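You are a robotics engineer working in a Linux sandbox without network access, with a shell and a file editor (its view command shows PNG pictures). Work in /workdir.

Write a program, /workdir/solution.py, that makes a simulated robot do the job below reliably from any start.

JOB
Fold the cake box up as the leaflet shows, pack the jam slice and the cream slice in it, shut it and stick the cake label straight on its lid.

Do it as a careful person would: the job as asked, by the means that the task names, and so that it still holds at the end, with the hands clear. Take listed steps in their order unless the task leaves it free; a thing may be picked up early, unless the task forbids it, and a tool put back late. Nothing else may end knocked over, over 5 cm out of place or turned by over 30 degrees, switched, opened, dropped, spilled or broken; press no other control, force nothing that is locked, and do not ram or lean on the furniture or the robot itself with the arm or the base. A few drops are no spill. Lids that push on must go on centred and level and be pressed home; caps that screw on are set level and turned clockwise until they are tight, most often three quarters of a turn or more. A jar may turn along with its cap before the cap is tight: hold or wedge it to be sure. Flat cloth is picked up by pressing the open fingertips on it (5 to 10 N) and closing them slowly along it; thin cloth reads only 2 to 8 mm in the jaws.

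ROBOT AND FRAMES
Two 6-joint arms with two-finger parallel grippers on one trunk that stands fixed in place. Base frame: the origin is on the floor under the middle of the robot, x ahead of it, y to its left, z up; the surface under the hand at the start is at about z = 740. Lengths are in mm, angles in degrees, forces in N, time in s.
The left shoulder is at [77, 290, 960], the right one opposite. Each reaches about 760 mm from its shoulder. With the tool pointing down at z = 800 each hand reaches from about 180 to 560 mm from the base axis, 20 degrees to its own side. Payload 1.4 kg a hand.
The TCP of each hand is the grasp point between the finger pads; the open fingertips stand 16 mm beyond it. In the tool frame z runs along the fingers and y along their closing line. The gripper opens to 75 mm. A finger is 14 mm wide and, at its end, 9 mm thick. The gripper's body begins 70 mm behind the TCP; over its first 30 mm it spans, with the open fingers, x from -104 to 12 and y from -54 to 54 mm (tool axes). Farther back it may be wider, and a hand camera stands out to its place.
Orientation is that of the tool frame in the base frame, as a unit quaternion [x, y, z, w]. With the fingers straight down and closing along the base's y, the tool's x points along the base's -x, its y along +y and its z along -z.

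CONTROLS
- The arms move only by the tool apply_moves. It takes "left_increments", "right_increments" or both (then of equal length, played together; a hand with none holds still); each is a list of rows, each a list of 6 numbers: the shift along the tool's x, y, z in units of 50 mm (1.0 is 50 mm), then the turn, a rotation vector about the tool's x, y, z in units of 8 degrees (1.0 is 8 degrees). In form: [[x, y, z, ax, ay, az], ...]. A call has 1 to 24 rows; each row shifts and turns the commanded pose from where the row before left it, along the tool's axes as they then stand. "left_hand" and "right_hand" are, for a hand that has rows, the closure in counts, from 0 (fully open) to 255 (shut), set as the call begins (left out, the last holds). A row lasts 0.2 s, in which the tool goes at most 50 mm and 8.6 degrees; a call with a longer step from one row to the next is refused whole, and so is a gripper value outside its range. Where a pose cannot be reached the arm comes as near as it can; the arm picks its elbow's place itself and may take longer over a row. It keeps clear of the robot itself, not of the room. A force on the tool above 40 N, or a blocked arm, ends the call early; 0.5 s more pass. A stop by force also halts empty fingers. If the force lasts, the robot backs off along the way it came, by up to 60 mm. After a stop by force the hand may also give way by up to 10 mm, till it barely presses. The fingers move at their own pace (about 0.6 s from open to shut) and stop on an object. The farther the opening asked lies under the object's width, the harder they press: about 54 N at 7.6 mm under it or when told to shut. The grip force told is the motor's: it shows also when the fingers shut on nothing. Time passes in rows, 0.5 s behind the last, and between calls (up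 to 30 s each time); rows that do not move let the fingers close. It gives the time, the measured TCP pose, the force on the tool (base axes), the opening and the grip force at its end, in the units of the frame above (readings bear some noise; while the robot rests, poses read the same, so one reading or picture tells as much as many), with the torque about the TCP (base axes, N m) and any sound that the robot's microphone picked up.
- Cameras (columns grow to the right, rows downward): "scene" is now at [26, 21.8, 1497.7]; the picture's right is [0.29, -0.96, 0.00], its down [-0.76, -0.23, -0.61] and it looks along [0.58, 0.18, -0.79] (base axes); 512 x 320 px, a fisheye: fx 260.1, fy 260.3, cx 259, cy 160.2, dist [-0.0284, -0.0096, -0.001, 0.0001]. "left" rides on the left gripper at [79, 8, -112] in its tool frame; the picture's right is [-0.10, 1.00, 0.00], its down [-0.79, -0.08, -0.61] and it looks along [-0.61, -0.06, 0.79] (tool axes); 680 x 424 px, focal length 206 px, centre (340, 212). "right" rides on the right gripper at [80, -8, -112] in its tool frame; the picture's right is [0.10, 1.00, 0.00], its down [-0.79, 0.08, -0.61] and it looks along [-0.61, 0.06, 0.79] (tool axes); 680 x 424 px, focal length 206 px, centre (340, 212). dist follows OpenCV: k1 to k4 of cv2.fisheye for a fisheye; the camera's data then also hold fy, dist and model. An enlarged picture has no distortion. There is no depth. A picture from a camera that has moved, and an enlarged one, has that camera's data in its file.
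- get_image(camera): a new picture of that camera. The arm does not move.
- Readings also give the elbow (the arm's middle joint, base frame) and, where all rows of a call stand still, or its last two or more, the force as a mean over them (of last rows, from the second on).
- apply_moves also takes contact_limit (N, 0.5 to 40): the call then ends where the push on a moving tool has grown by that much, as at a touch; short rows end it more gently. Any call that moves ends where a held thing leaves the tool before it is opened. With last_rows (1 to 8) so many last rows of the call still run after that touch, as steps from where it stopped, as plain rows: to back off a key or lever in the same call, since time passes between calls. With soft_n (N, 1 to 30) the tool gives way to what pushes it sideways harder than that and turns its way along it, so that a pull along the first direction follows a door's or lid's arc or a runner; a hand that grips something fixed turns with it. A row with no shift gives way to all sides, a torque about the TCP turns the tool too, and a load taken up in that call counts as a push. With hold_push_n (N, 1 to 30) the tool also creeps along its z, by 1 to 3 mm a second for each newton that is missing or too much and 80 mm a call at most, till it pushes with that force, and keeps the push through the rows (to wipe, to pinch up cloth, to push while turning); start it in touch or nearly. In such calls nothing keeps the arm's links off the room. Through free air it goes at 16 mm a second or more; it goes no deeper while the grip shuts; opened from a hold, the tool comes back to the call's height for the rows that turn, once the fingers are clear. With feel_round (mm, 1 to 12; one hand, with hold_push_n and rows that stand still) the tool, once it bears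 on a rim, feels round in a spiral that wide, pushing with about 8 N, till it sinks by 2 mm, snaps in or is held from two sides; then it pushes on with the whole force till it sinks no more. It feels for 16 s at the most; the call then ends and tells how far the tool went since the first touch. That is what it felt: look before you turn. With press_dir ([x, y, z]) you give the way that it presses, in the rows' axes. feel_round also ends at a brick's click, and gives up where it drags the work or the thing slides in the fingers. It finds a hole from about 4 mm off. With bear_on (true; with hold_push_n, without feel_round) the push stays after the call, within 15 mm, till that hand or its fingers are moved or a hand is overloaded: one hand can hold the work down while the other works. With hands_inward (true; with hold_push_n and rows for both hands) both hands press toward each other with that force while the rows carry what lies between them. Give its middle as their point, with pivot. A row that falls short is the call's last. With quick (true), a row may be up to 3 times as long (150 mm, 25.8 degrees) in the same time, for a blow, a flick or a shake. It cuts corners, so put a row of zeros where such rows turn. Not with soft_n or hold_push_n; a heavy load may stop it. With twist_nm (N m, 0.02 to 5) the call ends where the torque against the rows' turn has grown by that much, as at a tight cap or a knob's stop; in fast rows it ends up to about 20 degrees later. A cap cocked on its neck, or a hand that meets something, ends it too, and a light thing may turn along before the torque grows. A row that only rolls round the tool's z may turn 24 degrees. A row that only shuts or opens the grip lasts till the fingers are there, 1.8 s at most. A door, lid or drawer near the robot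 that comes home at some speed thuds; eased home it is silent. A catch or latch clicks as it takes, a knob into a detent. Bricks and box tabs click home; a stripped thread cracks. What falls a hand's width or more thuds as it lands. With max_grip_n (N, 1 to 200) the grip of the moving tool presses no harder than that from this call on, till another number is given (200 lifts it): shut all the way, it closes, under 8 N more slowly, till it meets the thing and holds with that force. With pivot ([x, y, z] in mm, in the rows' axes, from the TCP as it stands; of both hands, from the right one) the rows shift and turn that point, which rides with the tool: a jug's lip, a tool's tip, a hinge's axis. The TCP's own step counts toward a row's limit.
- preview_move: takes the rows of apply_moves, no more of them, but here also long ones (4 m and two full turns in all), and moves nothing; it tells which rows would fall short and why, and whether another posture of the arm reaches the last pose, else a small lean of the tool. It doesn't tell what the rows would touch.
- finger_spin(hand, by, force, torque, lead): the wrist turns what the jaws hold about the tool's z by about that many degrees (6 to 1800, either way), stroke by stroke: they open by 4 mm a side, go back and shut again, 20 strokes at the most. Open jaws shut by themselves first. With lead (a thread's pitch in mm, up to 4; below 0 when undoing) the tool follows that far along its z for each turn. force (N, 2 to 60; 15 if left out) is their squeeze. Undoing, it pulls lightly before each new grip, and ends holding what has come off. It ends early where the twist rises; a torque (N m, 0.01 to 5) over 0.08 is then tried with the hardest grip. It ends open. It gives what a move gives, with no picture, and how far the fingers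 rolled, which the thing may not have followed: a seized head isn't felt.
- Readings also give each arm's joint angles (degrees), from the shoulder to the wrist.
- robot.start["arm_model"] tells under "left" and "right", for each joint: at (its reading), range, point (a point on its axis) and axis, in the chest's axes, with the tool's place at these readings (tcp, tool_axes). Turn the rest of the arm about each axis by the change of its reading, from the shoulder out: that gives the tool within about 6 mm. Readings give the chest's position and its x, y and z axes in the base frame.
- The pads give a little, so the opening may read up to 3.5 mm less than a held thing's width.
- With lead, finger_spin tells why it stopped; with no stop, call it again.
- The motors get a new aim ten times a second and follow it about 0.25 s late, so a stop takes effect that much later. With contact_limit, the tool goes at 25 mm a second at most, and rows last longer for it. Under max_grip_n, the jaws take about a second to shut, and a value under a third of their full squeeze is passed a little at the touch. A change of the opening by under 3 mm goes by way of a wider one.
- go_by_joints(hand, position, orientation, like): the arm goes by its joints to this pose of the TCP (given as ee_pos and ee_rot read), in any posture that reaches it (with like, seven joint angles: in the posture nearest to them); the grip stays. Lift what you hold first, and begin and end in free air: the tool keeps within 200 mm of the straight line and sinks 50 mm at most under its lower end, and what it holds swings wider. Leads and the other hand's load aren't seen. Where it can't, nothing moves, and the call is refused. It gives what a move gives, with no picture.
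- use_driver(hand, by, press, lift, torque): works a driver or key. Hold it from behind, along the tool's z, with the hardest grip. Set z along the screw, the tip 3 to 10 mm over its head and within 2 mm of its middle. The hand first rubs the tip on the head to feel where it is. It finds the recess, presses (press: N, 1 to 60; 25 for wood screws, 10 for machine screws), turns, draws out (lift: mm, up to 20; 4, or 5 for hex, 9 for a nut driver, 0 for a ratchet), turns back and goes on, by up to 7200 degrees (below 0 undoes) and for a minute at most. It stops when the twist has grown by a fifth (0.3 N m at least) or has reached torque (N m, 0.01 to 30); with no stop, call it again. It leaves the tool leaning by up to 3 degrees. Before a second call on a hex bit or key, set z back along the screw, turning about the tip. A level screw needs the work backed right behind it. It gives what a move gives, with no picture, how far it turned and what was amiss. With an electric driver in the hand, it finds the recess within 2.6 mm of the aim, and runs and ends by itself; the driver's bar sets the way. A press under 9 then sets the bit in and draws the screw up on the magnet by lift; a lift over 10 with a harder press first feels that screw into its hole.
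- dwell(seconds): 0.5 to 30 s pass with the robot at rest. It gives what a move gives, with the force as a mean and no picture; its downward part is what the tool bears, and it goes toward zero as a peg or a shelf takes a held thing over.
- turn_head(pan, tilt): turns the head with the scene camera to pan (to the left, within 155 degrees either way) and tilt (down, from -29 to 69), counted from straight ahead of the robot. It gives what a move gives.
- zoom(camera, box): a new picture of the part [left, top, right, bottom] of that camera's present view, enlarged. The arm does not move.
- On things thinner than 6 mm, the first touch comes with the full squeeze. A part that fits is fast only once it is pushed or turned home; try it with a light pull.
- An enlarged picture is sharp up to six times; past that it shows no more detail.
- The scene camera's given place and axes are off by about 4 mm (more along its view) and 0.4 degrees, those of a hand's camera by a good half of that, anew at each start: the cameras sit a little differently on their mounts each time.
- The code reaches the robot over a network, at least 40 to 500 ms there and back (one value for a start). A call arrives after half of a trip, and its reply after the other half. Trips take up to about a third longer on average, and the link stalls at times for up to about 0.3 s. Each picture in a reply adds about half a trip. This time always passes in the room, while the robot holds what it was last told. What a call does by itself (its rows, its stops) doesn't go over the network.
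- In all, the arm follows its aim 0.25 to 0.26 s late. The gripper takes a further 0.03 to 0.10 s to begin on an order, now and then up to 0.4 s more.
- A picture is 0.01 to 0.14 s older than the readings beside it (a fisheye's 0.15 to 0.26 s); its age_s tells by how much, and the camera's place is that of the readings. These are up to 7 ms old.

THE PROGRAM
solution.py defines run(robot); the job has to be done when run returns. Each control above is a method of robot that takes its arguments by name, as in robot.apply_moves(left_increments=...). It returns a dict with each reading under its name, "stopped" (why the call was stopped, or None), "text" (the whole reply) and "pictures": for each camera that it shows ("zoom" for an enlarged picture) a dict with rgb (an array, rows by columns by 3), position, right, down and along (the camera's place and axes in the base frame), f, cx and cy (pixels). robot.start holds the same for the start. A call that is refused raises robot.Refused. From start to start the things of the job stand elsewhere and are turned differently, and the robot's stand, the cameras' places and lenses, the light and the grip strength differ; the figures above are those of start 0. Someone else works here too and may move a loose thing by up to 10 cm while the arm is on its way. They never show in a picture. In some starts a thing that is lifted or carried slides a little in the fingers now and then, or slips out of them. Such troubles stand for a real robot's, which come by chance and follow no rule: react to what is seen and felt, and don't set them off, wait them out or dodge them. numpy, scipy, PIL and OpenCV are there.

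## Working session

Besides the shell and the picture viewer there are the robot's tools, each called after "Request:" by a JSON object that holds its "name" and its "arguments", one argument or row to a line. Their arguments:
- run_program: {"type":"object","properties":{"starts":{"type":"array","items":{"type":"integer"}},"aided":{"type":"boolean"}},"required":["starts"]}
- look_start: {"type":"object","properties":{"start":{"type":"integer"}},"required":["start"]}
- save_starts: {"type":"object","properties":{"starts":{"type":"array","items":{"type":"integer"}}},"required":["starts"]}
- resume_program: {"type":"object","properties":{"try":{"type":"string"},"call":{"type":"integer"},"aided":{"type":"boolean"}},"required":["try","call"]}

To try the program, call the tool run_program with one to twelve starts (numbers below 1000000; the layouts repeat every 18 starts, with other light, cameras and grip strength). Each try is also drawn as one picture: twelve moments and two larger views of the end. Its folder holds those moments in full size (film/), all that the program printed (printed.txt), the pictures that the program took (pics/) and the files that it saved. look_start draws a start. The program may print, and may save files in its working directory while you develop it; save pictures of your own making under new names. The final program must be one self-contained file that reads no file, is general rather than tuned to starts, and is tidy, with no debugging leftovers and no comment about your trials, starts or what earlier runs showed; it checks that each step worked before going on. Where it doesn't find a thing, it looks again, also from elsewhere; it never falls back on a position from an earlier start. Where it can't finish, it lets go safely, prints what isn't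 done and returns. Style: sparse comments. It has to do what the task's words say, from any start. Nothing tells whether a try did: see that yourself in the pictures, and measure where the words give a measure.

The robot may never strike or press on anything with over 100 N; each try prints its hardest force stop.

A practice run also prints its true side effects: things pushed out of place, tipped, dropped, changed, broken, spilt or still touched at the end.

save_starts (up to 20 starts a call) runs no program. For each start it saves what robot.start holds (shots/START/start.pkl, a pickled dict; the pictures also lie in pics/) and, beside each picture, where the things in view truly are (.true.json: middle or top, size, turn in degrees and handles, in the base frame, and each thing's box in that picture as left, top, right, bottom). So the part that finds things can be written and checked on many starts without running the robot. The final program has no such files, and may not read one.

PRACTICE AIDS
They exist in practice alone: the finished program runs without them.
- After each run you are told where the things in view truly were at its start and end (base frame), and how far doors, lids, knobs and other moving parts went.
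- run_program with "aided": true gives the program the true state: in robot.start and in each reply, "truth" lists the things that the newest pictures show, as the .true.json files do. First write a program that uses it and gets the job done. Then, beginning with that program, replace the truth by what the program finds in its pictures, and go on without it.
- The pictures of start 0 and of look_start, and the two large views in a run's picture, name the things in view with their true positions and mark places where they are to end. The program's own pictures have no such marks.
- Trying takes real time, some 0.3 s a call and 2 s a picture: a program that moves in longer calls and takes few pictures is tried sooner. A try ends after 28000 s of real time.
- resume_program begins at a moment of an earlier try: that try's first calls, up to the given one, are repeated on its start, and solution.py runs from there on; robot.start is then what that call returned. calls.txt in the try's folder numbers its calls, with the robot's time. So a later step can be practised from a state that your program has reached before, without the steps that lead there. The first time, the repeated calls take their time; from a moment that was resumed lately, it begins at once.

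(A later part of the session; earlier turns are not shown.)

```bash
cd /workdir; grep -A14 "^def lay_label" dev/f2_087.py; grep -h -E "^  held" runs/089_start*/log.txt | tr '\n' ' '
```

```text
def lay_label(b):
    h='right'; take_label(b,h); touch(b,'l'); W=bring_over(b,h,lambda W,Vv:[tip(W(22,-26,z),frame(-Z,-Vv)) for z in(115,80)])
    U,Vv=b.B.T[:2]; R=frame(-Z,-Vv); Q=W(22,-26,54.5); b.settle(h,2); peek(b,h); b.go(h,8,tip(Q,R),tip(Q,R,F=-Z*2)); del b.exits[h]; b.grip(h,48,rows=2); b.grip(h,58,rows=2)
    for _ in range(3):
        b.go(h,10,tip(Q+Z*30,R),hold=1)
        if on_lid(b,b.hand_view(h)[0]): return
        '# it may cling to a finger: wipe its far end on to the lid'
        b.go(h,10,tip(Q+Z*2,R),*[tip(Q,rot(U,-lean)@R,(-7.5,0,16)) for lean in(10,32)],hold=2)
    raise Upset('the label is not on the lid')
def press_label(b):
    h='right'; look(b,*HANDS); found=on_lid(b,b.sight.c)
    if not found: raise Upset('the label is not on the lid')
    P,yaw=found; along=rot(Z,yaw)[:,1]; R=frame(-Z,-along); touch(b,'l'); b.go(h,tip(P+Z*50,R),gap=12)
    for v in(0,-24,24):
        Q=P+along*v; b.go(h,tip(Q+Z*12,R),hold=1); b.go(h,8,tip(Q,R),tip(Q,R,F=-Z*5),hold=2); b.go(h,15,tip(Q+Z*12,R))
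2-Tools: mk.sh f1 f2.. -> solution.py ; mont.py out cols width files -> pics/out.png ; shots/0..17 saved starts
3:Leaflet: 2 front+back wall up, 3 ears in, 4 outer walls up, 5 inner walls rolled in (tab in slot), 6 wings+tuck folded, 7 lid shut (wings+tuck INSIDE), 8 label long axis across box, ~22mm right of centre
4-Box frame: origin base centre, u along length (robot's right when lid is far; truth yaw = direction of u), v toward lid. card ~1.5 thick, table z=740
5- base |u|<=85.6 |v|<=46; slot u 79..83 |v|<=11; front/back wall hinge v=-+46, height 52, |u|<=83.3; notch r10.5 in front wall
6- ears hinge u=83.3: (83.3,48.5)(121,48.5)(125,52.5)(125,80)(100,95.5)(83.3,97); lid hinge v=98..187.6 |u|<=77.3
--
8- outer wall 85.6..137.9 |v|<=47; wall top ..142.6; inner wall ..193.2 |v|<=44->41; tab ..195.2 |v|<=9
9:Layouts: box centre x 313..476, y -158..99, yaw -57..-122; starts 7, 11 REVERSED (lid toward robot); slices (70x42x27) on left, may lie ON the blank (6,8,10,13,14,15); feeder (120x118x75) right, label 48x70 at z=815 overhangs it
10-Room wall on the left: left hand at y=450 (start 8) touched something -> park closer. Scene cam error up to ~10mm on table.
11-Commanded pose persists between calls.
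12-Arm = YAM: at q=(0,0,90,90,90,0): J1 (60,+-300) z; J2 (80,.,960) +y; J4 (80,.,1224); J5 (325,.,1284); J6 axis x at z=1210; J7 axis (325); tcp (281,.,1043.7). ranges J5 +-88, J6 2..178, J7 +-118
--
--
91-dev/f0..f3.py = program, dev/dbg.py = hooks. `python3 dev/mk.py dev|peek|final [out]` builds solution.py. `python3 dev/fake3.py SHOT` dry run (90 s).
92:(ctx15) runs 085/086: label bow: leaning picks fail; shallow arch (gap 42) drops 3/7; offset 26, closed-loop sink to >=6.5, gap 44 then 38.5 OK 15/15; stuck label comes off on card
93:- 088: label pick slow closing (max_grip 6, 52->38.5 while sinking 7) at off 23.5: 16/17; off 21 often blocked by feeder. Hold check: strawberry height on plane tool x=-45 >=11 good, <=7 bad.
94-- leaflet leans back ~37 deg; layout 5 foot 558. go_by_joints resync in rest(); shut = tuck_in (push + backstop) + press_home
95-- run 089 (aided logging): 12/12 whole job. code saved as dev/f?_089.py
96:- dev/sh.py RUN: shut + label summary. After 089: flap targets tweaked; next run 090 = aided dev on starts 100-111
  held 27.0 0.93   held 27.0 0.92   held 20.0 1.07   held 20.0 1.08   held 22.0 1.04   held 23.0 1.02   held 17.0 1.07   held 18.0 1.05   held 21.0 0.9   held 21.0 0.88   held -6.0 1.31   held 19.0 1.18   held 20.0 1.14   held 15.0 0.99   held 16.0 0.99   held 28.0 0.97   held 27.0 0.96   held 26.0 1.01   held 26.0 1.04   held 17.0 1.05   held 17.0 1.06   held 17.0 1.0   held 17.0 0.94   held 19.0 1.13   held 20.0 1.14 
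```

```bash
cd /workdir; python3 dev/mk.py dev; python3 dev/mk.py final /tmp/final.py; sed -n 1,330p /tmp/final.py
```

```text
1886 lines
"""Folds the cake box, packs both slices, shuts the box and labels its lid.

Box frame: the origin is the middle of the base, u runs along its length, v toward the lid.
Hinges (0 is flat): fw, bw front and back wall, l lid, tf tuck flap and, after r or l for the
side, fe, be front and back ear, lw lid wing, ow, wt, iw outer wall, wall top and inner wall.
"""

import re
from contextlib import suppress

import cv2
import numpy as np
from scipy.optimize import least_squares
from scipy.spatial.transform import Rotation

HANDS = ('left', 'right')
SIDE = {'right': 1, 'left': -1}
OTHER = {'left': 'right', 'right': 'left'}
TABLE = 740.0
SLICES = ('jam slice', 'cream slice')
LABEL = 'cake label'
X, Y, Z = np.eye(3)
DOWN = np.diag([-1.0, 1, -1])


class Upset(Exception):
    """A step did not come off; it may be tried again."""


class Undone(Exception):
    """A step failed at every try."""


# ---- geometry


def vec(*a):
    return np.array(a, float)


def norm(v):
    return float(np.sqrt(np.dot(v, v)))


def unit(v):
    return np.asarray(v, float) / norm(v)


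def cross(a, b):
    return np.array([a[1] * b[2] - a[2] * b[1], a[2] * b[0] - a[0] * b[2], a[0] * b[1] - a[1] * b[0]])


def expm(w):
    return cv2.Rodrigues(np.radians(np.asarray(w, float)))[0]


def logm(R):
    return np.degrees(Rotation.from_matrix(R).as_rotvec())


def rot(axis, deg):
    return expm(unit(axis) * deg)


def sind(a):
    return np.sin(np.radians(a))


def cosd(a):
    return np.cos(np.radians(a))


def heading(B):
    return float(np.degrees(np.arctan2(B[1, 0], B[0, 0])))


def turned(angle):
    return (angle + 180) % 360 - 180


def slant(level):
    return lambda a: level * cosd(a) + Z * sind(a)


def frame(z, x):
    z = unit(z)
    x = unit(x - z * np.dot(x, z))
    return np.column_stack([x, cross(z, x), z])


def tip(P, R, spot=(0, 0, 16), F=None):
    """A way point that puts this spot of the fingers at P and pushes there with the force F."""
    return (P - R @ vec(*spot), R, F, spot)


# ---- the arms

JOINT_AT = vec([60, 300, 919], [80, 300, 960], [80, 300, 1224], [325, 300, 1284], [364.5, 300, 1210],
    [325, 300, 1174.7])
JOINT_AXIS = vec([0, 0, -1], [0, 1, 0], [0, 1, 0], [0, 1, 0], [1, 0, 0], [0, 0, 1])
Q_REF = vec(0, 0, 90, 90, 90, 0)
Q_MIN = vec(-148, -88, 2, -88, 2, -118)
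Q_MAX = vec(173, 118, 175, 88, 178, 118)
Q_MID = vec(20, 40, 90, 50, 90, 0)
Q_HOME = vec(0, 45, 85, 50, 90, 0)
STIFFNESS = vec(80, 80, 80, 10, 10, 10)
GAIN = 1 - vec(7, 0, 2.5, 7, 3.5, 0) / 1000
PLAY = vec(0.16, 0, 0, 0.06, 0.04, 0.03)


def shoulder(h):
    return JOINT_AT[0] * (1, -SIDE[h], 1)


def fk(h, q):
    """The tool's place and axes, the Jacobian, and the joints' places."""
    m = vec(1, -SIDE[h], 1)
    pts = np.vstack([JOINT_AT, (281, 300, 1043.7)]) * m
    axes = JOINT_AXIS * m * m[1]
    R = DOWN
    for j in range(6):
        Q = expm(axes[j] * (q[j] - Q_REF[j]))
        o = pts[j].copy()
        pts[j:] = (pts[j:] - o) @ Q.T + o
        axes[j:] = axes[j:] @ Q.T
        R = Q @ R
    return (pts[6], R, np.vstack([np.cross(axes, pts[6] - pts[:6]).T, axes.T]), pts[:6])


def ik(h, p, R):
    """Joint angles for a pose, whatever their stops, and by how far the arm is too short."""
    s = -SIDE[h]
    upper, fore = (264, 252.24)
    w = p + R @ vec(-44, 0, -166.3) - (60, s * 300, 960)
    swing = np.degrees(np.arctan2(-s * w[1], w[0]))
    M = expm(Z * s * swing) @ R @ DOWN
    pitch = np.arctan2(M[0, 2], M[2, 2])
    x = np.hypot(w[0], w[1]) - 20 + 74 * np.sin(pitch)
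    z = w[2] + 74 * np.cos(pitch)
    bend = np.arccos(np.clip((x * x + z * z - upper ** 2 - fore ** 2) / (2 * upper * fore), -1, 1))
    lift = np.degrees(np.arctan2(x, z) - np.arctan2(fore * np.sin(bend), upper + fore * np.cos(bend)))
    elbow = np.degrees(bend) + 13.761
    wrist = (np.degrees(pitch) - lift - elbow + 180, 90 - s * np.degrees(np.arcsin(np.clip(M[1, 2], -1, 1))),
        s * np.degrees(np.arctan2(M[1, 0], M[1, 1])))
    return (vec(swing, lift, elbow, *wrist), max(np.hypot(x, z) - upper - fore, 0))


def slack(h, p, R):
    q, short = ik(h, p, R)
    return min((q - Q_MIN).min(), (Q_MAX - q).min(), q[2] - 30) - short


def arm_shift(h, error):
    """The joints' zero errors turn the tool but hardly move it at Q_HOME; the shoulders sag a little."""
    Q = expm((-0.41 * SIDE[h], -0.22, 0))
    o = shoulder(h)
    return (o - Q @ o + error[6:] + fk(h, Q_HOME)[0] - fk(h, Q_HOME + error[:6])[0], Q)


def true_pose(h, q, error):
    t, Q = arm_shift(h, error)
    p, R = fk(h, Q_MID + (q - Q_MID) * GAIN + error[:6])[:2]
    return (t + Q @ p, Q @ R)


def on_deck(p, R):
    """Whether the hand's camera would meet the robot's body."""
    camera = p + R @ vec(79, 0, -112)
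    return camera[0] < 194 and camera[2] < 894


def closure(gap):
    return int(round(np.clip(255 * (1 - gap / 75), 0, 255)))


def rows_of(poses):
    return [[*map(float, R0.T @ (p - p0) / 50), *map(float, logm(R0.T @ R) / 8)] for (p0, R0),
        (p, R) in zip(poses, poses[1:])]


class Bot:
    """The robot, moved in true poses, and what is known of the things before it."""

    def __init__(self, robot):
        self.robot = robot
        self.last = robot.start
        self.clicks = 0
        self.cmd = {h: self.read(h) for h in HANDS}
        self.aim = dict(self.cmd)
        self.error = {h: np.zeros(9) for h in HANDS}
        self.mount = {h: np.zeros(6) for h in HANDS}
        self.eye = (np.zeros(3), np.eye(3))
        self.prior = {n: (0, 1.5) for n in HINGES}
        self.A = dict.fromkeys(HINGES, 0)
        self.things = {}
        self.exits = {}
        self.seen = False
        self.adrift = set()
        self.O = self.B = self.table = self.pink = self.head = self.sight = None

    def call(self, name, **kw):
        reply = getattr(self.robot, name)(**kw)
        text = reply['text']
        self.clicks += 'click' in text
        if 'left_ee_pos' in reply:
            self.last = reply
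        if 'commanded pose is now the measured' in text:
            self.cmd = {h: self.read(h) for h in HANDS}
        elif 'out of reach' in text:
            self.cmd.update({h: self.read(h) for h in HANDS if h + '_increments' in kw})
        if reply['stopped']:
            self.adrift = set(HANDS)
        return reply

    def read(self, h):
        return (vec(*self.last[h + '_ee_pos']), Rotation.from_quat(self.last[h + '_ee_rot']).as_matrix())

    def gap(self, h):
        return self.last[h + '_finger_gap']

    def joints(self, h):
        q = ik(h, *self.read(h))[0]
        return q - PLAY * np.tanh((ik(h, *self.cmd[h])[0] - q) / 0.3)

    def pose(self, h):
        return true_pose(h, self.joints(h), self.error[h])

    def at(self, h):
        p, R = self.pose(h)
        return p + R @ vec(*self.aim[h][3])

    def command(self, h, p, R, F, spot):
        """What to ask for so that the tool truly gets to p, R and pushes there with the force F."""
        t, Q = arm_shift(h, self.error[h])
        q = ik(h, Q.T @ (p - t), Q.T @ R)[0]
        q = Q_MID + (q - self.error[h][:6] - Q_MID) / GAIN
        if F is not None:
            q = q + np.degrees(fk(h, q)[2].T @ np.r_[F, cross(R @ vec(*spot), F)] / 1000 / STIFFNESS)
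        return fk(h, q)[:2]

    def within_reach(self, h, p, R, F=None, spot=(0, 0, 16)):
        """Leans the tool toward the shoulder where the wrist would meet its stop."""
        point = p + R @ vec(*spot)
        axis = cross((point - shoulder(h)) * (1, 1, 0), Z)
        for lean in range(0, 26, 2):
            w = tip(point, rot(axis, lean) @ R, spot, F)
            q = ik(h, *w[:2])[0]
            if q[3] - self.error[h][3] < 83 and q[2] > 28:
                break
        else:
            return (p, R, F, spot)
        for _ in range(6):
            if on_deck(*w[:2]):
                w = tip(point, rot(Y, 2) @ w[1], spot, F)
        return w

    def path(self, left=(), right=(), turn=8.5, hold=0, raw=False, tries=2, **kw):
        """Way points for each hand; a bare number among them sets the length of the rows from there on."""
        ways = {}
        pace = {}
        step = 48
        self.seen = False
        for h, way in zip(HANDS, (left, right)):
            for w in way:
                if np.isscalar(w):
                    pace[len(ways.get(h, ()))] = w
                else:
                    ways.setdefault(h, []).append(w if raw else self.within_reach(h, *w))
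        if not raw:
            self.aim.update({h: way[-1] for h, way in ways.items()})
            ways = {h: [self.command(h, *w) for w in way] for h, way in ways.items()}
        poses = {h: [self.cmd[h]] for h in ways}
        for k in range(max(map(len, ways.values()))):
            step = pace.get(k, step)
            legs = {h: (*poses[h][-1], *way[min(k, len(way) - 1)]) for h, way in ways.items()}
            n = int(max((max(norm(p - p0) / step, norm(logm(R0.T @ R)) / turn) for p0, R0, p, R in legs.values()))) + 1
            for h, (p0, R0, p, R) in legs.items():
                poses[h] += [(p0 + (p - p0) * i / n, R0 @ expm(logm(R0.T @ R) * i / n)) for i in range(1, n + 1)]
        poses = {h: t + t[-1:] * hold for h, t in poses.items()}
        count = max(map(len, poses.values())) - 1
        for i in range(0, count, 24):
            part = {h: t[i:i + 25] for h, t in poses.items()}
            self.cmd.update({h: t[-1] for h, t in part.items()})
            before = dict(self.cmd)
            reply = self.call('apply_moves', **{h + '_increments': rows_of(t) for h, t in part.items()}, **kw)
            if reply['stopped'] and tries > 0:
                # a stop resets the commands of both hands
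                row = re.search('row (\\d+)', reply['text'])
                done = min(i + (int(row[1]) if row else 0), count)
                rest = {h: [12, *poses[h][done:]] if h in poses else [before[h]] for h in HANDS}
                return self.path(**rest, raw=True, tries=tries - (0.25 if 'left the tool' in reply['text'] else 1),
                    **kw)
            if reply['stopped'] or 'out of reach' in reply['text']:
                raise Upset('a move was cut short')

    def go(self, h, *way, gap=None, **kw):
        if gap is not None:
            kw[h + '_hand'] = closure(gap)
        self.path(**{h: way}, **kw)

    def move(self, hold=0, raw=False, **points):
        self.path(**{h: [w] for h, w in points.items()}, hold=hold, raw=raw)

    def nudge(self, h, shift, step, **kw):
        self.go(h, step, (self.cmd[h][0] + shift, self.cmd[h][1]), raw=True, **kw)

    def grip(self, h, gap, force=200, rows=1):
        before = dict(self.cmd)
        kw = {h + '_hand': closure(gap), 'max_grip_n': force}
        if self.call('apply_moves', **{h + '_increments': [[0.0] * 6] * rows}, **kw)['stopped']:
            self.path(**{g: [before[g]] for g in HANDS}, raw=True, hold=2, **kw)

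    def settle(self, h, n=1):
        """Makes up for what friction and weight leave between the tool and its aim."""
        for _ in range(n):
            p, R = self.pose(h)
            shift = self.aim[h][0] - p
            turn = logm(self.aim[h][1] @ R.T)
            if max(norm(shift), norm(turn)) > 0.7:
                self.move(**{h: (self.cmd[h][0] + shift, expm(turn) @ self.cmd[h][1])}, raw=True)

    def rest(self, R, **places):
        away = {h: (p, R) for h, p in places.items() if norm(self.aim[h][0] - p) > 40}
        if away:
            self.move(**away, hold=1)
        # after a stop only a move to a named pose makes sure what the arm has been told
        for h in sorted(self.adrift & set(places)):
            p, R = self.cmd[h]
            self.adrift.remove(h)
            with suppress(self.robot.Refused):
```

Request:
{"name": "run_program", "arguments": {
  "starts": [108,110,111,113,114,115,119,121,122,125,134,135],
  "aided": true
}}

```text
start 108: the program ran to its end; ended at 811 s after 542 calls; force stops 1, the hardest at 40 N; side effects: none; picture: runs/091_start108/film.png
truly, at the start (base frame, mm): cake box middle [426.0, -38.0, 741.0], turned -120.0 degrees; jam slice middle [343.0, 174.0, 753.0], turned -146.0 degrees; cake box inside top [430.0, -40.0, 742.0], turned -120.0 degrees; cream slice middle [386.0, 272.0, 753.0], turned -6.0 degrees; cake label middle [473.0, -425.0, 815.0], turned -106.0 degrees; cake box right front ear middle [314.0, -93.0, 741.0], turned to -0.0 degrees (shut 90.0, open 0.0); cake box right wall top middle [357.0, -160.0, 741.0], turned to -0.0 degrees (shut 90.0, open 0.0); cake box right outer wall middle [371.0, -135.0, 741.0], turned to -0.0 degrees (shut 90.0, open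 0.0); cake box right inner wall middle [343.0, -184.0, 741.0], turned to -0.0 degrees (shut 90.0, open 0.0); cake box front wall middle [364.0, -2.0, 741.0], turned to 0.0 degrees (shut 90.0, open 0.0); cake box right back ear middle [436.0, -162.0, 741.0], turned to 0.0 degrees (shut 90.0, open 0.0); cake box left front ear middle [416.0, 86.0, 741.0], turned to -0.0 degrees (shut 90.0, open 0.0); cake box back wall middle [489.0, -73.0, 741.0], turned to -0.0 degrees (shut 90.0, open 0.0); cake box right lid wing middle [504.0, -193.0, 741.0], turned to 0.0 degrees (shut 90.0, open 0.0); cake box left outer wall middle [481.0, 60.0, 741.0], turned to -0.0 degrees (shut 90.0, open 0.0); cake box left wall top middle [495.0, 84.0, 741.0], turned to -0.0 degrees (shut 90.0, open 0.0)
truly, at the end (base frame, mm): cake box middle [356.0, -25.0, 741.0], turned -88.0 degrees; cream slice middle [350.0, 4.0, 755.0], turned 4.0 degrees; cake label middle [353.0, -50.0, 792.0], turned -87.0 degrees; cake box right wall top middle [359.0, -109.0, 793.0], turned to 91.4 degrees (shut 90.0, open 0.0); cake box right front ear middle [331.0, -110.0, 767.0], turned to 89.3 degrees (shut 90.0, open 0.0); cake box right outer wall middle [359.0, -111.0, 767.0], turned to 89.4 degrees (shut 90.0, open 0.0); cake box right inner wall middle [359.0, -106.0, 768.0], turned to 87.8 degrees (shut 90.0, open 0.0); cake box right lid wing middle [363.0, -99.0, 772.0], turned to 99.9 degrees (shut 90.0, open 0.0); cake box left wall top middle [352.0, 58.0, 793.0], turned to 96.1 degrees (shut 90.0, open 0.0); cake box left front ear middle [324.0, 57.0, 767.0], turned to 89.3 degrees (shut 90.0, open 0.0); cake box left outer wall middle [352.0, 60.0, 767.0], turned to 89.5 degrees (shut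 90.0, open 0.0); cake box left inner wall middle [352.0, 55.0, 767.0], turned to 83.1 degrees (shut 90.0, open 0.0); cake box left lid wing middle [357.0, 50.0, 772.0], turned to 96.8 degrees (shut 90.0, open 0.0); cake box lid middle [360.0, -25.0, 791.0], turned to 96.5 degrees (shut 90.0, open 0.0); cake box front wall middle [308.0, -27.0, 767.0], turned to 85.8 degrees (shut 90.0, open 0.0); cake box tuck flap middle [314.0, -27.0, 766.0], turned to 82.3 degrees (shut 90.0, open 0.0)
truly, parts that move: cake box right front ear turns from 90 (shut) to 0 (open) degrees: -0 at the start, -44.9 to 172 on the way, 89.3 at the end; cake box right wall top turns from 90 (shut) to 0 (open) degrees: -0 at the start, -0 to 153.4 on the way, 91.4 at the end; cake box right outer wall turns from 90 (shut) to 0 (open) degrees: -0 at the start, -0.6 to 90.2 on the way, 89.4 at the end; cake box right inner wall turns from 90 (shut) to 0 (open) degrees: -0 at the start, -4.3 to 105.6 on the way, 87.8 at the end; cake box front wall turns from 90 (shut) to 0 (open) degrees: 0 at the start, 0 to 155.3 on the way, 85.8 at the end; cake box right back ear turns from 90 (shut) to 0 (open) degrees: 0 at the start, -19.4 to 172 on the way, 89.3 at the end; cake box left front ear turns from 90 (shut) to 0 (open) degrees: -0 at the start, -44.9 to 172 on the way, 89.3 at the end; cake box back wall turns from 90 (shut) to 0 (open) degrees: -0 at the start, -0.2 to 153.1 on the way, 86.1 at the end
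542; 811;

start 110: the program ran to its end; ended at 904 s after 554 calls; force stops 0; side effects: none; picture: runs/091_start110/film.png
truly, at the start (base frame, mm): cake box middle [313.0, -47.0, 741.0], turned -83.0 degrees; jam slice middle [420.0, 278.0, 753.0], turned -59.0 degrees; cake box inside top [317.0, -47.0, 742.0], turned -83.0 degrees; cream slice middle [436.0, 150.0, 753.0], turned 60.0 degrees; cake label middle [436.0, -386.0, 815.0], turned -119.0 degrees; cake box left wall top middle [297.0, 92.0, 741.0], turned to -0.0 degrees (shut 90.0, open 0.0); cake box left outer wall middle [300.0, 64.0, 741.0], turned to -0.0 degrees (shut 90.0, open 0.0); cake box right inner wall middle [333.0, -214.0, 741.0], turned to -0.0 degrees (shut 90.0, open 0.0); cake box right wall top middle [330.0, -186.0, 741.0], turned to -0.0 degrees (shut 90.0, open 0.0); cake box left inner wall middle [293.0, 120.0, 741.0], turned to -0.0 degrees (shut 90.0, open 0.0); cake box left back ear middle [371.0, 64.0, 741.0], turned to 0.0 degrees (shut 90.0, open 0.0); cake box right outer wall middle [327.0, -158.0, 741.0], turned to -0.0 degrees (shut 90.0, open 0.0); cake box right back ear middle [395.0, -141.0, 741.0], turned to 0.0 degrees (shut 90.0, open 0.0); cake box left front ear middle [231.0, 47.0, 741.0], turned to -0.0 degrees (shut 90.0, open 0.0); cake box right front ear middle [256.0, -158.0, 741.0], turned to -0.0 degrees (shut 90.0, open 0.0); cake box left lid wing middle [445.0, 66.0, 741.0], turned to 0.0 degrees (shut 90.0, open 0.0)
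truly, at the end (base frame, mm): cake box middle [350.0, -21.0, 741.0], turned -85.0 degrees; cream slice middle [353.0, 7.0, 755.0], turned 173.0 degrees; cake label middle [347.0, -46.0, 792.0], turned -85.0 degrees; cake box right wall top middle [356.0, -105.0, 793.0], turned to 90.7 degrees (shut 90.0, open 0.0); cake box right front ear middle [329.0, -107.0, 766.0], turned to 89.3 degrees (shut 90.0, open 0.0); cake box right outer wall middle [356.0, -107.0, 767.0], turned to 89.5 degrees (shut 90.0, open 0.0); cake box right inner wall middle [356.0, -102.0, 768.0], turned to 88.5 degrees (shut 90.0, open 0.0); cake box right lid wing middle [356.0, -96.0, 772.0], turned to 98.2 degrees (shut 90.0, open 0.0); cake box left wall top middle [343.0, 62.0, 793.0], turned to 92.9 degrees (shut 90.0, open 0.0); label feeder middle [478.0, -409.0, 777.0], turned -119.0 degrees; cake box left outer wall middle [343.0, 65.0, 767.0], turned to 89.5 degrees (shut 90.0, open 0.0); cake box left front ear middle [316.0, 60.0, 766.0], turned to 89.3 degrees (shut 90.0, open 0.0); cake box left inner wall middle [343.0, 59.0, 767.0], turned to 86.3 degrees (shut 90.0, open 0.0); cake box left lid wing middle [344.0, 55.0, 772.0], turned to 93.4 degrees (shut 90.0, open 0.0); cake box lid middle [350.0, -21.0, 791.0], turned to 92.1 degrees (shut 90.0, open 0.0); cake box front wall middle [303.0, -25.0, 767.0], turned to 87.4 degrees (shut 90.0, open 0.0)
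truly, parts that move: cake box left wall top turns from 90 (shut) to 0 (open) degrees: -0 at the start, -0 to 141.5 on the way, 92.9 at the end; cake box left outer wall turns from 90 (shut) to 0 (open) degrees: -0 at the start, -0.1 to 90.1 on the way, 89.5 at the end; cake box right inner wall turns from 90 (shut) to 0 (open) degrees: -0 at the start, -0 to 107.3 on the way, 88.5 at the end; cake box right wall top turns from 90 (shut) to 0 (open) degrees: -0 at the start, -0 to 145.2 on the way, 90.7 at the end; cake box left inner wall turns from 90 (shut) to 0 (open) degrees: -0 at the start, -0 to 102 on the way, 86.3 at the end; cake box left back ear turns from 90 (shut) to 0 (open) degrees: 0 at the start, -41.1 to 172 on the way, 89.4 at the end; cake box right outer wall turns from 90 (shut) to 0 (open) degrees: -0 at the start, -0.1 to 90.5 on the way, 89.5 at the end; cake box right back ear turns from 90 (shut) to 0 (open) degrees: 0 at the start, -22.2 to 172 on the way, 89.4 at the end
554; 903;

start 111: the program ran to its end; ended at 922 s after 547 calls; force stops 0; side effects: none; picture: runs/091_start111/film.png
truly, at the start (base frame, mm): cake box middle [407.0, -41.0, 741.0], turned -89.0 degrees; jam slice middle [354.0, 199.0, 753.0], turned -63.0 degrees; cake box inside top [411.0, -41.0, 742.0], turned -89.0 degrees; cream slice middle [621.0, 228.0, 753.0], turned -139.0 degrees; cake label middle [468.0, -371.0, 815.0], turned -108.0 degrees; cake box left inner wall middle [404.0, 127.0, 741.0], turned to -0.0 degrees (shut 90.0, open 0.0); cake box left wall top middle [405.0, 99.0, 741.0], turned to -0.0 degrees (shut 90.0, open 0.0); cake box left outer wall middle [405.0, 71.0, 741.0], turned to -0.0 degrees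 (shut 90.0, open 0.0); cake box left front ear middle [335.0, 61.0, 741.0], turned to -0.0 degrees (shut 90.0, open 0.0); cake box right front ear middle [339.0, -145.0, 741.0], turned to -0.0 degrees (shut 90.0, open 0.0); cake box left back ear middle [475.0, 63.0, 741.0], turned to 0.0 degrees (shut 90.0, open 0.0); cake box right outer wall middle [409.0, -153.0, 741.0], turned to -0.0 degrees (shut 90.0, open 0.0); cake box right wall top middle [409.0, -181.0, 741.0], turned to -0.0 degrees (shut 90.0, open 0.0); cake box right inner wall middle [410.0, -209.0, 741.0], turned to -0.0 degrees (shut 90.0, open 0.0); cake box front wall middle [335.0, -42.0, 741.0], turned to 0.0 degrees (shut 90.0, open 0.0); cake box left lid wing middle [549.0, 58.0, 741.0], turned to 0.0 degrees (shut 90.0, open 0.0)
truly, at the end (base frame, mm): cake box middle [357.0, -23.0, 741.0], turned -88.0 degrees; cream slice middle [352.0, 7.0, 755.0], turned -176.0 degrees; cake label middle [355.0, -46.0, 792.0], turned -88.0 degrees; cake box right wall top middle [359.0, -107.0, 793.0], turned to 90.4 degrees (shut 90.0, open 0.0); cake box right outer wall middle [359.0, -109.0, 767.0], turned to 89.4 degrees (shut 90.0, open 0.0); cake box right inner wall middle [359.0, -104.0, 768.0], turned to 88.8 degrees (shut 90.0, open 0.0); cake box right lid wing middle [362.0, -97.0, 772.0], turned to 100.5 degrees (shut 90.0, open 0.0); cake box left wall top middle [355.0, 61.0, 793.0], turned to 96.1 degrees (shut 90.0, open 0.0); cake box left outer wall middle [355.0, 63.0, 767.0], turned to 89.5 degrees (shut 90.0, open 0.0); label feeder middle [513.0, -386.0, 777.0], turned -108.0 degrees; cake box left inner wall middle [355.0, 58.0, 767.0], turned to 83.1 degrees (shut 90.0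, open 0.0); cake box left lid wing middle [358.0, 51.0, 772.0], turned to 100.1 degrees (shut 90.0, open 0.0); cake box lid middle [360.0, -23.0, 791.0], turned to 95.2 degrees (shut 90.0, open 0.0); cake box front wall middle [311.0, -24.0, 767.0], turned to 89.0 degrees (shut 90.0, open 0.0); cake box tuck flap middle [314.0, -24.0, 766.0], turned to 83.9 degrees (shut 90.0, open 0.0); cake box back wall middle [404.0, -22.0, 767.0], turned to 87.5 degrees (shut 90.0, open 0.0)
truly, parts that move: cake box left inner wall turns from 90 (shut) to 0 (open) degrees: -0 at the start, -0 to 104.7 on the way, 83.1 at the end; cake box left wall top turns from 90 (shut) to 0 (open) degrees: -0 at the start, -0 to 146.4 on the way, 96.1 at the end; cake box left outer wall turns from 90 (shut) to 0 (open) degrees: -0 at the start, -0.1 to 90.1 on the way, 89.5 at the end; cake box left front ear turns from 90 (shut) to 0 (open) degrees: -0 at the start, -50.8 to 172 on the way, 89.4 at the end; cake box right front ear turns from 90 (shut) to 0 (open) degrees: -0 at the start, -50.8 to 172 on the way, 89.4 at the end; cake box left back ear turns from 90 (shut) to 0 (open) degrees: 0 at the start, -32.5 to 172 on the way, 89.4 at the end; cake box right outer wall turns from 90 (shut) to 0 (open) degrees: -0 at the start, -0.2 to 89.9 on the way, 89.4 at the end; cake box right wall top turns from 90 (shut) to 0 (open) degrees: -0 at the start, -0 to 148.7 on the way, 90.4 at the end
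547; 921;

start 113: the program ran to its end; ended at 840 s after 548 calls; force stops 0; side effects: none; picture: runs/091_start113/film.png
truly, at the start (base frame, mm): cake box middle [320.0, -40.0, 741.0], turned -117.0 degrees; jam slice middle [238.0, 159.0, 753.0], turned -88.0 degrees; cake box inside top [323.0, -42.0, 742.0], turned -117.0 degrees; cream slice middle [375.0, 386.0, 753.0], turned 69.0 degrees; cake label middle [353.0, -340.0, 815.0], turned -98.0 degrees; cake box left front ear middle [305.0, 84.0, 741.0], turned to -0.0 degrees (shut 90.0, open 0.0); cake box left wall top middle [384.0, 85.0, 741.0], turned to -0.0 degrees (shut 90.0, open 0.0); cake box left outer wall middle [371.0, 60.0, 741.0], turned to -0.0 degrees (shut 90.0, open 0.0); cake box left inner wall middle [397.0, 109.0, 741.0], turned to -0.0 degrees (shut 90.0, open 0.0); cake box right back ear middle [335.0, -164.0, 741.0], turned to 0.0 degrees (shut 90.0, open 0.0); cake box right outer wall middle [269.0, -139.0, 741.0], turned to -0.0 degrees (shut 90.0, open 0.0); cake box right wall top middle [256.0, -165.0, 741.0], turned to -0.0 degrees (shut 90.0, open 0.0); cake box right inner wall middle [243.0, -189.0, 741.0], turned to -0.0 degrees (shut 90.0, open 0.0); cake box front wall middle [256.0, -7.0, 741.0], turned to 0.0 degrees (shut 90.0, open 0.0); cake box right lid wing middle [403.0, -192.0, 741.0], turned to 0.0 degrees (shut 90.0, open 0.0); cake box back wall middle [384.0, -73.0, 741.0], turned to -0.0 degrees (shut 90.0, open 0.0)
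truly, at the end (base frame, mm): cake box middle [354.0, -10.0, 741.0], turned -86.0 degrees; cream slice middle [348.0, 19.0, 755.0], turned 7.0 degrees; cake label middle [354.0, -32.0, 792.0], turned -86.0 degrees; label feeder middle [401.0, -347.0, 777.0], turned -98.0 degrees; cake box right wall top middle [361.0, -93.0, 793.0], turned to 90.6 degrees (shut 90.0, open 0.0); cake box right front ear middle [333.0, -95.0, 766.0], turned to 89.3 degrees (shut 90.0, open 0.0); cake box right outer wall middle [361.0, -95.0, 767.0], turned to 89.4 degrees (shut 90.0, open 0.0); cake box left wall top middle [348.0, 74.0, 793.0], turned to 93.2 degrees (shut 90.0, open 0.0); cake box right inner wall middle [360.0, -90.0, 768.0], turned to 88.6 degrees (shut 90.0, open 0.0); cake box right lid wing middle [364.0, -84.0, 772.0], turned to 96.1 degrees (shut 90.0, open 0.0); cake box left outer wall middle [348.0, 76.0, 767.0], turned to 89.4 degrees (shut 90.0, open 0.0); cake box left front ear middle [320.0, 72.0, 766.0], turned to 89.3 degrees (shut 90.0, open 0.0); cake box left inner wall middle [348.0, 71.0, 767.0], turned to 86.0 degrees (shut 90.0, open 0.0); cake box left lid wing middle [353.0, 65.0, 772.0], turned to 99.7 degrees (shut 90.0, open 0.0); cake box lid middle [358.0, -9.0, 791.0], turned to 95.8 degrees (shut 90.0, open 0.0); cake box front wall middle [307.0, -13.0, 767.0], turned to 86.4 degrees (shut 90.0, open 0.0)
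truly, parts that move: cake box left front ear turns from 90 (shut) to 0 (open) degrees: -0 at the start, -44.6 to 172 on the way, 89.3 at the end; cake box left wall top turns from 90 (shut) to 0 (open) degrees: -0 at the start, -0 to 138.8 on the way, 93.2 at the end; cake box left outer wall turns from 90 (shut) to 0 (open) degrees: -0 at the start, -0 to 90.1 on the way, 89.4 at the end; cake box left inner wall turns from 90 (shut) to 0 (open) degrees: -0 at the start, -0 to 106.7 on the way, 86 at the end; cake box right back ear turns from 90 (shut) to 0 (open) degrees: 0 at the start, -26.8 to 171.9 on the way, 89.3 at the end; cake box right outer wall turns from 90 (shut) to 0 (open) degrees: -0 at the start, -0.2 to 90.4 on the way, 89.4 at the end; cake box right wall top turns from 90 (shut) to 0 (open) degrees: -0 at the start, -0 to 147.3 on the way, 90.6 at the end; cake box right inner wall turns from 90 (shut) to 0 (open) degrees: -0 at the start, -1 to 104.9 on the way, 88.6 at the end
548; 839; ; pack@388: the cream slice is not in the fingers

start 114: the program ran to its end; ended at 814 s after 557 calls; force stops 0; side effects: none; picture: runs/091_start114/film.png
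truly, at the start (base frame, mm): cake box middle [459.0, -125.0, 741.0], turned -57.0 degrees; jam slice middle [643.0, 74.0, 755.0], turned -158.0 degrees; cake box inside top [462.0, -123.0, 742.0], turned -57.0 degrees; cream slice middle [425.0, 264.0, 753.0], turned 128.0 degrees; cake label middle [480.0, -500.0, 815.0], turned -75.0 degrees; cake box left front ear middle [344.0, -76.0, 741.0], turned to -0.0 degrees (shut 90.0, open 0.0); cake box front wall middle [399.0, -164.0, 741.0], turned to -0.0 degrees (shut 90.0, open 0.0); cake box left outer wall middle [398.0, -31.0, 741.0], turned to 0.0 degrees (shut 90.0, open 0.0); cake box right front ear middle [456.0, -250.0, 741.0], turned to -0.0 degrees (shut 90.0, open 0.0); cake box left wall top middle [383.0, -7.0, 741.0], turned to 0.0 degrees (shut 90.0, open 0.0); cake box left inner wall middle [368.0, 16.0, 741.0], turned to 0.0 degrees (shut 90.0, open 0.0); cake box right outer wall middle [520.0, -219.0, 741.0], turned to -0.0 degrees (shut 90.0, open 0.0); cake box left back ear middle [462.0, 0.0, 741.0], turned to 0.0 degrees (shut 90.0, open 0.0); cake box back wall middle [520.0, -86.0, 741.0], turned to -0.0 degrees (shut 90.0, open 0.0); cake box right wall top middle [535.0, -243.0, 741.0], turned to -0.0 degrees (shut 90.0, open 0.0); cake box right inner wall middle [550.0, -266.0, 741.0], turned to -0.0 degrees (shut 90.0, open 0.0)
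truly, at the end (base frame, mm): cake box middle [368.0, -21.0, 741.0], turned -91.0 degrees; cream slice middle [369.0, 10.0, 755.0], turned -178.0 degrees; cake label middle [366.0, -41.0, 792.0], turned -90.0 degrees; cake box right wall top middle [367.0, -104.0, 793.0], turned to 89.6 degrees (shut 90.0, open 0.0); cake box right front ear middle [339.0, -104.0, 766.0], turned to 89.3 degrees (shut 90.0, open 0.0); cake box right outer wall middle [367.0, -107.0, 767.0], turned to 89.4 degrees (shut 90.0, open 0.0); cake box right inner wall middle [367.0, -101.0, 768.0], turned to 89.6 degrees (shut 90.0, open 0.0); cake box right lid wing middle [370.0, -95.0, 772.0], turned to 99.8 degrees (shut 90.0, open 0.0); cake box left wall top middle [369.0, 63.0, 793.0], turned to 92.3 degrees (shut 90.0, open 0.0); cake box left front ear middle [341.0, 63.0, 766.0], turned to 89.3 degrees (shut 90.0, open 0.0); cake box left outer wall middle [369.0, 65.0, 767.0], turned to 89.4 degrees (shut 90.0, open 0.0); cake box left inner wall middle [369.0, 60.0, 768.0], turned to 86.9 degrees (shut 90.0, open 0.0); cake box left lid wing middle [371.0, 55.0, 772.0], turned to 97.1 degrees (shut 90.0, open 0.0); cake box left back ear middle [396.0, 63.0, 766.0], turned to 89.3 degrees (shut 90.0, open 0.0); cake box lid middle [371.0, -21.0, 791.0], turned to 94.6 degrees (shut 90.0, open 0.0); cake box front wall middle [320.0, -20.0, 767.0], turned to 86.6 degrees (shut 90.0, open 0.0)
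truly, parts that move: cake box left front ear turns from 90 (shut) to 0 (open) degrees: -0 at the start, -47.1 to 172 on the way, 89.3 at the end; cake box front wall turns from 90 (shut) to 0 (open) degrees: -0 at the start, -0 to 155.8 on the way, 86.6 at the end; cake box left outer wall turns from 90 (shut) to 0 (open) degrees: 0 at the start, -0.2 to 90.1 on the way, 89.4 at the end; cake box right front ear turns from 90 (shut) to 0 (open) degrees: -0 at the start, -47.1 to 172 on the way, 89.3 at the end; cake box left wall top turns from 90 (shut) to 0 (open) degrees: 0 at the start, 0 to 149.7 on the way, 92.3 at the end; cake box left inner wall turns from 90 (shut) to 0 (open) degrees: 0 at the start, -2.6 to 102.6 on the way, 86.9 at the end; cake box right outer wall turns from 90 (shut) to 0 (open) degrees: -0 at the start, -0.3 to 90.6 on the way, 89.4 at the end; cake box left back ear turns from 90 (shut) to 0 (open) degrees: 0 at the start, -32.2 to 172 on the way, 89.3 at the end
557; 814;

start 115: the program ran to its end; ended at 1080 s after 548 calls; force stops 0; side effects: none; picture: runs/091_start115/film.png
truly, at the start (base frame, mm): cake box middle [379.0, -127.0, 741.0], turned 55.0 degrees; jam slice middle [387.0, 147.0, 753.0], turned -86.0 degrees; cake box inside top [376.0, -125.0, 742.0], turned 55.0 degrees; cream slice middle [286.0, 151.0, 753.0], turned -1.0 degrees; cake label middle [322.0, -426.0, 815.0], turned -68.0 degrees; cake box right lid wing middle [317.0, 35.0, 741.0], turned to 0.0 degrees (shut 90.0, open 0.0); cake box tuck flap middle [207.0, -6.0, 741.0], turned to -0.0 degrees (shut 90.0, open 0.0); cake box lid middle [262.0, -45.0, 741.0], turned to -0.0 degrees (shut 90.0, open 0.0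); cake box left outer wall middle [315.0, -219.0, 741.0], turned to -0.0 degrees (shut 90.0, open 0.0); cake box right back ear middle [381.0, -2.0, 741.0], turned to 0.0 degrees (shut 90.0, open 0.0); cake box left wall top middle [299.0, -242.0, 741.0], turned to -0.0 degrees (shut 90.0, open 0.0); cake box left front ear middle [378.0, -252.0, 741.0], turned to -0.0 degrees (shut 90.0, open 0.0); cake box left inner wall middle [283.0, -264.0, 741.0], turned to 0.0 degrees (shut 90.0, open 0.0); cake box left back ear middle [263.0, -171.0, 741.0], turned to 0.0 degrees (shut 90.0, open 0.0); cake box back wall middle [320.0, -86.0, 741.0], turned to -0.0 degrees (shut 90.0, open 0.0); cake box front wall middle [438.0, -168.0, 741.0], turned to 0.0 degrees (shut 90.0, open 0.0)
truly, at the end (base frame, mm): cake box middle [356.0, -23.0, 741.0], turned -88.0 degrees; cream slice middle [350.0, 9.0, 755.0], turned 4.0 degrees; cake label middle [358.0, -48.0, 792.0], turned -88.0 degrees; label feeder middle [367.0, -408.0, 777.0], turned -68.0 degrees; cake box right wall top middle [359.0, -107.0, 793.0], turned to 91.8 degrees (shut 90.0, open 0.0); cake box right front ear middle [331.0, -107.0, 766.0], turned to 89.3 degrees (shut 90.0, open 0.0); cake box right outer wall middle [359.0, -109.0, 767.0], turned to 89.4 degrees (shut 90.0, open 0.0); cake box right inner wall middle [359.0, -104.0, 768.0], turned to 87.4 degrees (shut 90.0, open 0.0); cake box right lid wing middle [361.0, -98.0, 772.0], turned to 97.3 degrees (shut 90.0, open 0.0); cake box left wall top middle [354.0, 61.0, 793.0], turned to 93.4 degrees (shut 90.0, open 0.0); cake box left front ear middle [326.0, 60.0, 766.0], turned to 89.3 degrees (shut 90.0, open 0.0); cake box left outer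 wall middle [353.0, 63.0, 767.0], turned to 89.5 degrees (shut 90.0, open 0.0); cake box left inner wall middle [354.0, 58.0, 767.0], turned to 85.8 degrees (shut 90.0, open 0.0); cake box left lid wing middle [356.0, 52.0, 772.0], turned to 97.5 degrees (shut 90.0, open 0.0); cake box left back ear middle [381.0, 62.0, 766.0], turned to 89.4 degrees (shut 90.0, open 0.0); cake box lid middle [359.0, -23.0, 791.0], turned to 94.1 degrees (shut 90.0, open 0.0)
truly, parts that move: cake box right lid wing turns from 90 (shut) to 0 (open) degrees: 0 at the start, 0 to 172 on the way, 97.3 at the end; cake box tuck flap turns from 90 (shut) to 0 (open) degrees: -0 at the start, -0 to 114.9 on the way, 85.1 at the end; cake box lid turns from 90 (shut) to 0 (open) degrees: -0 at the start, -123.3 to 97.4 on the way, 94.1 at the end; cake box left outer wall turns from 90 (shut) to 0 (open) degrees: -0 at the start, -0.2 to 90 on the way, 89.5 at the end; cake box right back ear turns from 90 (shut) to 0 (open) degrees: 0 at the start, -15.4 to 172 on the way, 89.4 at the end; cake box left wall top turns from 90 (shut) to 0 (open) degrees: -0 at the start, -0 to 146.7 on the way, 93.4 at the end; cake box left front ear turns from 90 (shut) to 0 (open) degrees: -0 at the start, -49.2 to 172 on the way, 89.3 at the end; cake box left inner wall turns from 90 (shut) to 0 (open) degrees: 0 at the start, 0 to 107.7 on the way, 85.8 at the end
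548; 1079;

start 119: the program ran to its end; ended at 805 s after 553 calls; force stops 0; side effects: none; picture: runs/091_start119/film.png
truly, at the start (base frame, mm): cake box middle [463.0, -60.0, 741.0], turned 103.0 degrees; jam slice middle [464.0, 190.0, 753.0], turned -115.0 degrees; cake box inside top [459.0, -61.0, 742.0], turned 103.0 degrees; cream slice middle [286.0, 113.0, 753.0], turned 99.0 degrees; cake label middle [452.0, -402.0, 815.0], turned -86.0 degrees; cake box left lid wing middle [345.0, -187.0, 741.0], turned to 0.0 degrees (shut 90.0, open 0.0); cake box left back ear middle [418.0, -176.0, 741.0], turned to 0.0 degrees (shut 90.0, open 0.0); cake box right back ear middle [371.0, 24.0, 741.0], turned to 0.0 degrees (shut 90.0, open 0.0); cake box right lid wing middle [301.0, 1.0, 741.0], turned to 0.0 degrees (shut 90.0, open 0.0); cake box lid middle [324.0, -92.0, 741.0], turned to -0.0 degrees (shut 90.0, open 0.0); cake box right inner wall middle [425.0, 103.0, 741.0], turned to -0.0 degrees (shut 90.0, open 0.0); cake box right wall top middle [431.0, 76.0, 741.0], turned to -0.0 degrees (shut 90.0, open 0.0); cake box tuck flap middle [258.0, -108.0, 741.0], turned to -0.0 degrees (shut 90.0, open 0.0); cake box back wall middle [393.0, -77.0, 741.0], turned to -0.0 degrees (shut 90.0, open 0.0); cake box right outer wall middle [438.0, 49.0, 741.0], turned to -0.0 degrees (shut 90.0, open 0.0); cake box left outer wall middle [488.0, -169.0, 741.0], turned to -0.0 degrees (shut 90.0, open 0.0)
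truly, at the end (base frame, mm): cake box middle [352.0, -16.0, 741.0], turned -92.0 degrees; cream slice middle [349.0, 16.0, 755.0], turned -179.0 degrees; cake label middle [350.0, -40.0, 792.0], turned -90.0 degrees; cake box right wall top middle [350.0, -100.0, 793.0], turned to 91.3 degrees (shut 90.0, open 0.0); cake box right outer wall middle [350.0, -102.0, 767.0], turned to 89.5 degrees (shut 90.0, open 0.0); cake box right inner wall middle [350.0, -97.0, 768.0], turned to 87.9 degrees (shut 90.0, open 0.0); cake box right lid wing middle [352.0, -91.0, 772.0], turned to 99.7 degrees (shut 90.0, open 0.0); cake box left wall top middle [355.0, 67.0, 793.0], turned to 90.4 degrees (shut 90.0, open 0.0); cake box left outer wall middle [355.0, 70.0, 767.0], turned to 89.5 degrees (shut 90.0, open 0.0); label feeder middle [500.0, -398.0, 777.0], turned -86.0 degrees; cake box left inner wall middle [354.0, 65.0, 768.0], turned to 88.8 degrees (shut 90.0, open 0.0); cake box left lid wing middle [357.0, 60.0, 772.0], turned to 93.6 degrees (shut 90.0, open 0.0); cake box left back ear middle [381.0, 67.0, 766.0], turned to 89.4 degrees (shut 90.0, open 0.0); cake box lid middle [354.0, -16.0, 791.0], turned to 93.9 degrees (shut 90.0, open 0.0); cake box front wall middle [305.0, -15.0, 767.0], turned to 88.4 degrees (shut 90.0, open 0.0); cake box tuck flap middle [309.0, -15.0, 766.0], turned to 85.3 degrees (shut 90.0, open 0.0)
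truly, parts that move: cake box left lid wing turns from 90 (shut) to 0 (open) degrees: 0 at the start, 0 to 172 on the way, 93.6 at the end; cake box left back ear turns from 90 (shut) to 0 (open) degrees: 0 at the start, -27.2 to 172 on the way, 89.4 at the end; cake box right back ear turns from 90 (shut) to 0 (open) degrees: 0 at the start, -10.2 to 172 on the way, 89.4 at the end; cake box right lid wing turns from 90 (shut) to 0 (open) degrees: 0 at the start, 0 to 172 on the way, 99.7 at the end; cake box lid turns from 90 (shut) to 0 (open) degrees: -0 at the start, -126.3 to 98 on the way, 93.9 at the end; cake box right inner wall turns from 90 (shut) to 0 (open) degrees: -0 at the start, -0 to 102.8 on the way, 87.9 at the end; cake box right wall top turns from 90 (shut) to 0 (open) degrees: -0 at the start, -0 to 146.1 on the way, 91.3 at the end; cake box tuck flap turns from 90 (shut) to 0 (open) degrees: -0 at the start, -0 to 115.1 on the way, 85.3 at the end
553; 805;

start 121: the program ran to its end; ended at 835 s after 538 calls; force stops 1, the hardest at 40 N; side effects: none; picture: runs/091_start121/film.png
truly, at the start (base frame, mm): cake box middle [466.0, -9.0, 741.0], turned -108.0 degrees; jam slice middle [516.0, 182.0, 755.0], turned 4.0 degrees; cake box inside top [470.0, -10.0, 742.0], turned -108.0 degrees; cream slice middle [400.0, 182.0, 753.0], turned 41.0 degrees; cake label middle [414.0, -450.0, 815.0], turned -68.0 degrees; cake box right front ear middle [368.0, -85.0, 741.0], turned to -0.0 degrees (shut 90.0, open 0.0); cake box right inner wall middle [414.0, -169.0, 741.0], turned to -0.0 degrees (shut 90.0, open 0.0); cake box right wall top middle [423.0, -142.0, 741.0], turned to -0.0 degrees (shut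 90.0, open 0.0); cake box right outer wall middle [432.0, -116.0, 741.0], turned to -0.0 degrees (shut 90.0, open 0.0); cake box left front ear middle [432.0, 111.0, 741.0], turned to -0.0 degrees (shut 90.0, open 0.0); cake box front wall middle [398.0, 13.0, 741.0], turned to 0.0 degrees (shut 90.0, open 0.0); cake box right back ear middle [501.0, -129.0, 741.0], turned to 0.0 degrees (shut 90.0, open 0.0); cake box left outer wall middle [501.0, 97.0, 741.0], turned to 0.0 degrees (shut 90.0, open 0.0); cake box left wall top middle [510.0, 124.0, 741.0], turned to -0.0 degrees (shut 90.0, open 0.0); cake box left inner wall middle [518.0, 151.0, 741.0], turned to -0.0 degrees (shut 90.0, open 0.0); cake box back wall middle [535.0, -31.0, 741.0], turned to -0.0 degrees (shut 90.0, open 0.0)
truly, at the end (base frame, mm): cake box middle [376.0, -23.0, 741.0], turned -87.0 degrees; cream slice middle [375.0, 5.0, 755.0], turned 5.0 degrees; cake label middle [377.0, -48.0, 792.0], turned -92.0 degrees; cake box right wall top middle [379.0, -107.0, 793.0], turned to 91.0 degrees (shut 90.0, open 0.0); cake box right outer wall middle [380.0, -109.0, 767.0], turned to 89.5 degrees (shut 90.0, open 0.0); cake box right inner wall middle [379.0, -104.0, 768.0], turned to 88.2 degrees (shut 90.0, open 0.0); cake box right lid wing middle [379.0, -98.0, 772.0], turned to 97.6 degrees (shut 90.0, open 0.0); label feeder middle [459.0, -432.0, 777.0], turned -68.0 degrees; cake box left wall top middle [372.0, 61.0, 793.0], turned to 90.8 degrees (shut 90.0, open 0.0); cake box left outer wall middle [372.0, 63.0, 767.0], turned to 89.5 degrees (shut 90.0, open 0.0); cake box left inner wall middle [372.0, 58.0, 768.0], turned to 88.4 degrees (shut 90.0, open 0.0); cake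 box left lid wing middle [372.0, 51.0, 772.0], turned to 100.4 degrees (shut 90.0, open 0.0); cake box left back ear middle [398.0, 62.0, 765.0], turned to 89.4 degrees (shut 90.0, open 0.0); cake box lid middle [376.0, -23.0, 791.0], turned to 91.2 degrees (shut 90.0, open 0.0); cake box front wall middle [329.0, -25.0, 767.0], turned to 88.2 degrees (shut 90.0, open 0.0); cake box tuck flap middle [331.0, -25.0, 766.0], turned to 88.3 degrees (shut 90.0, open 0.0)
truly, parts that move: cake box right front ear turns from 90 (shut) to 0 (open) degrees: -0 at the start, -40.1 to 172 on the way, 89.4 at the end; cake box right inner wall turns from 90 (shut) to 0 (open) degrees: -0 at the start, -0.2 to 95 on the way, 88.2 at the end; cake box right wall top turns from 90 (shut) to 0 (open) degrees: -0 at the start, -0 to 145.8 on the way, 91 at the end; cake box right outer wall turns from 90 (shut) to 0 (open) degrees: -0 at the start, -0.6 to 89.9 on the way, 89.5 at the end; cake box left front ear turns from 90 (shut) to 0 (open) degrees: -0 at the start, -40.1 to 172 on the way, 89.4 at the end; cake box front wall turns from 90 (shut) to 0 (open) degrees: 0 at the start, 0 to 153.8 on the way, 88.2 at the end; cake box right back ear turns from 90 (shut) to 0 (open) degrees: 0 at the start, -17.5 to 172 on the way, 89.4 at the end; cake box left outer wall turns from 90 (shut) to 0 (open) degrees: 0 at the start, -0.2 to 90.3 on the way, 89.5 at the end
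538; 835;

start 122: the program ran to its end; ended at 983 s after 549 calls; force stops 0; side effects: none; picture: runs/091_start122/film.png
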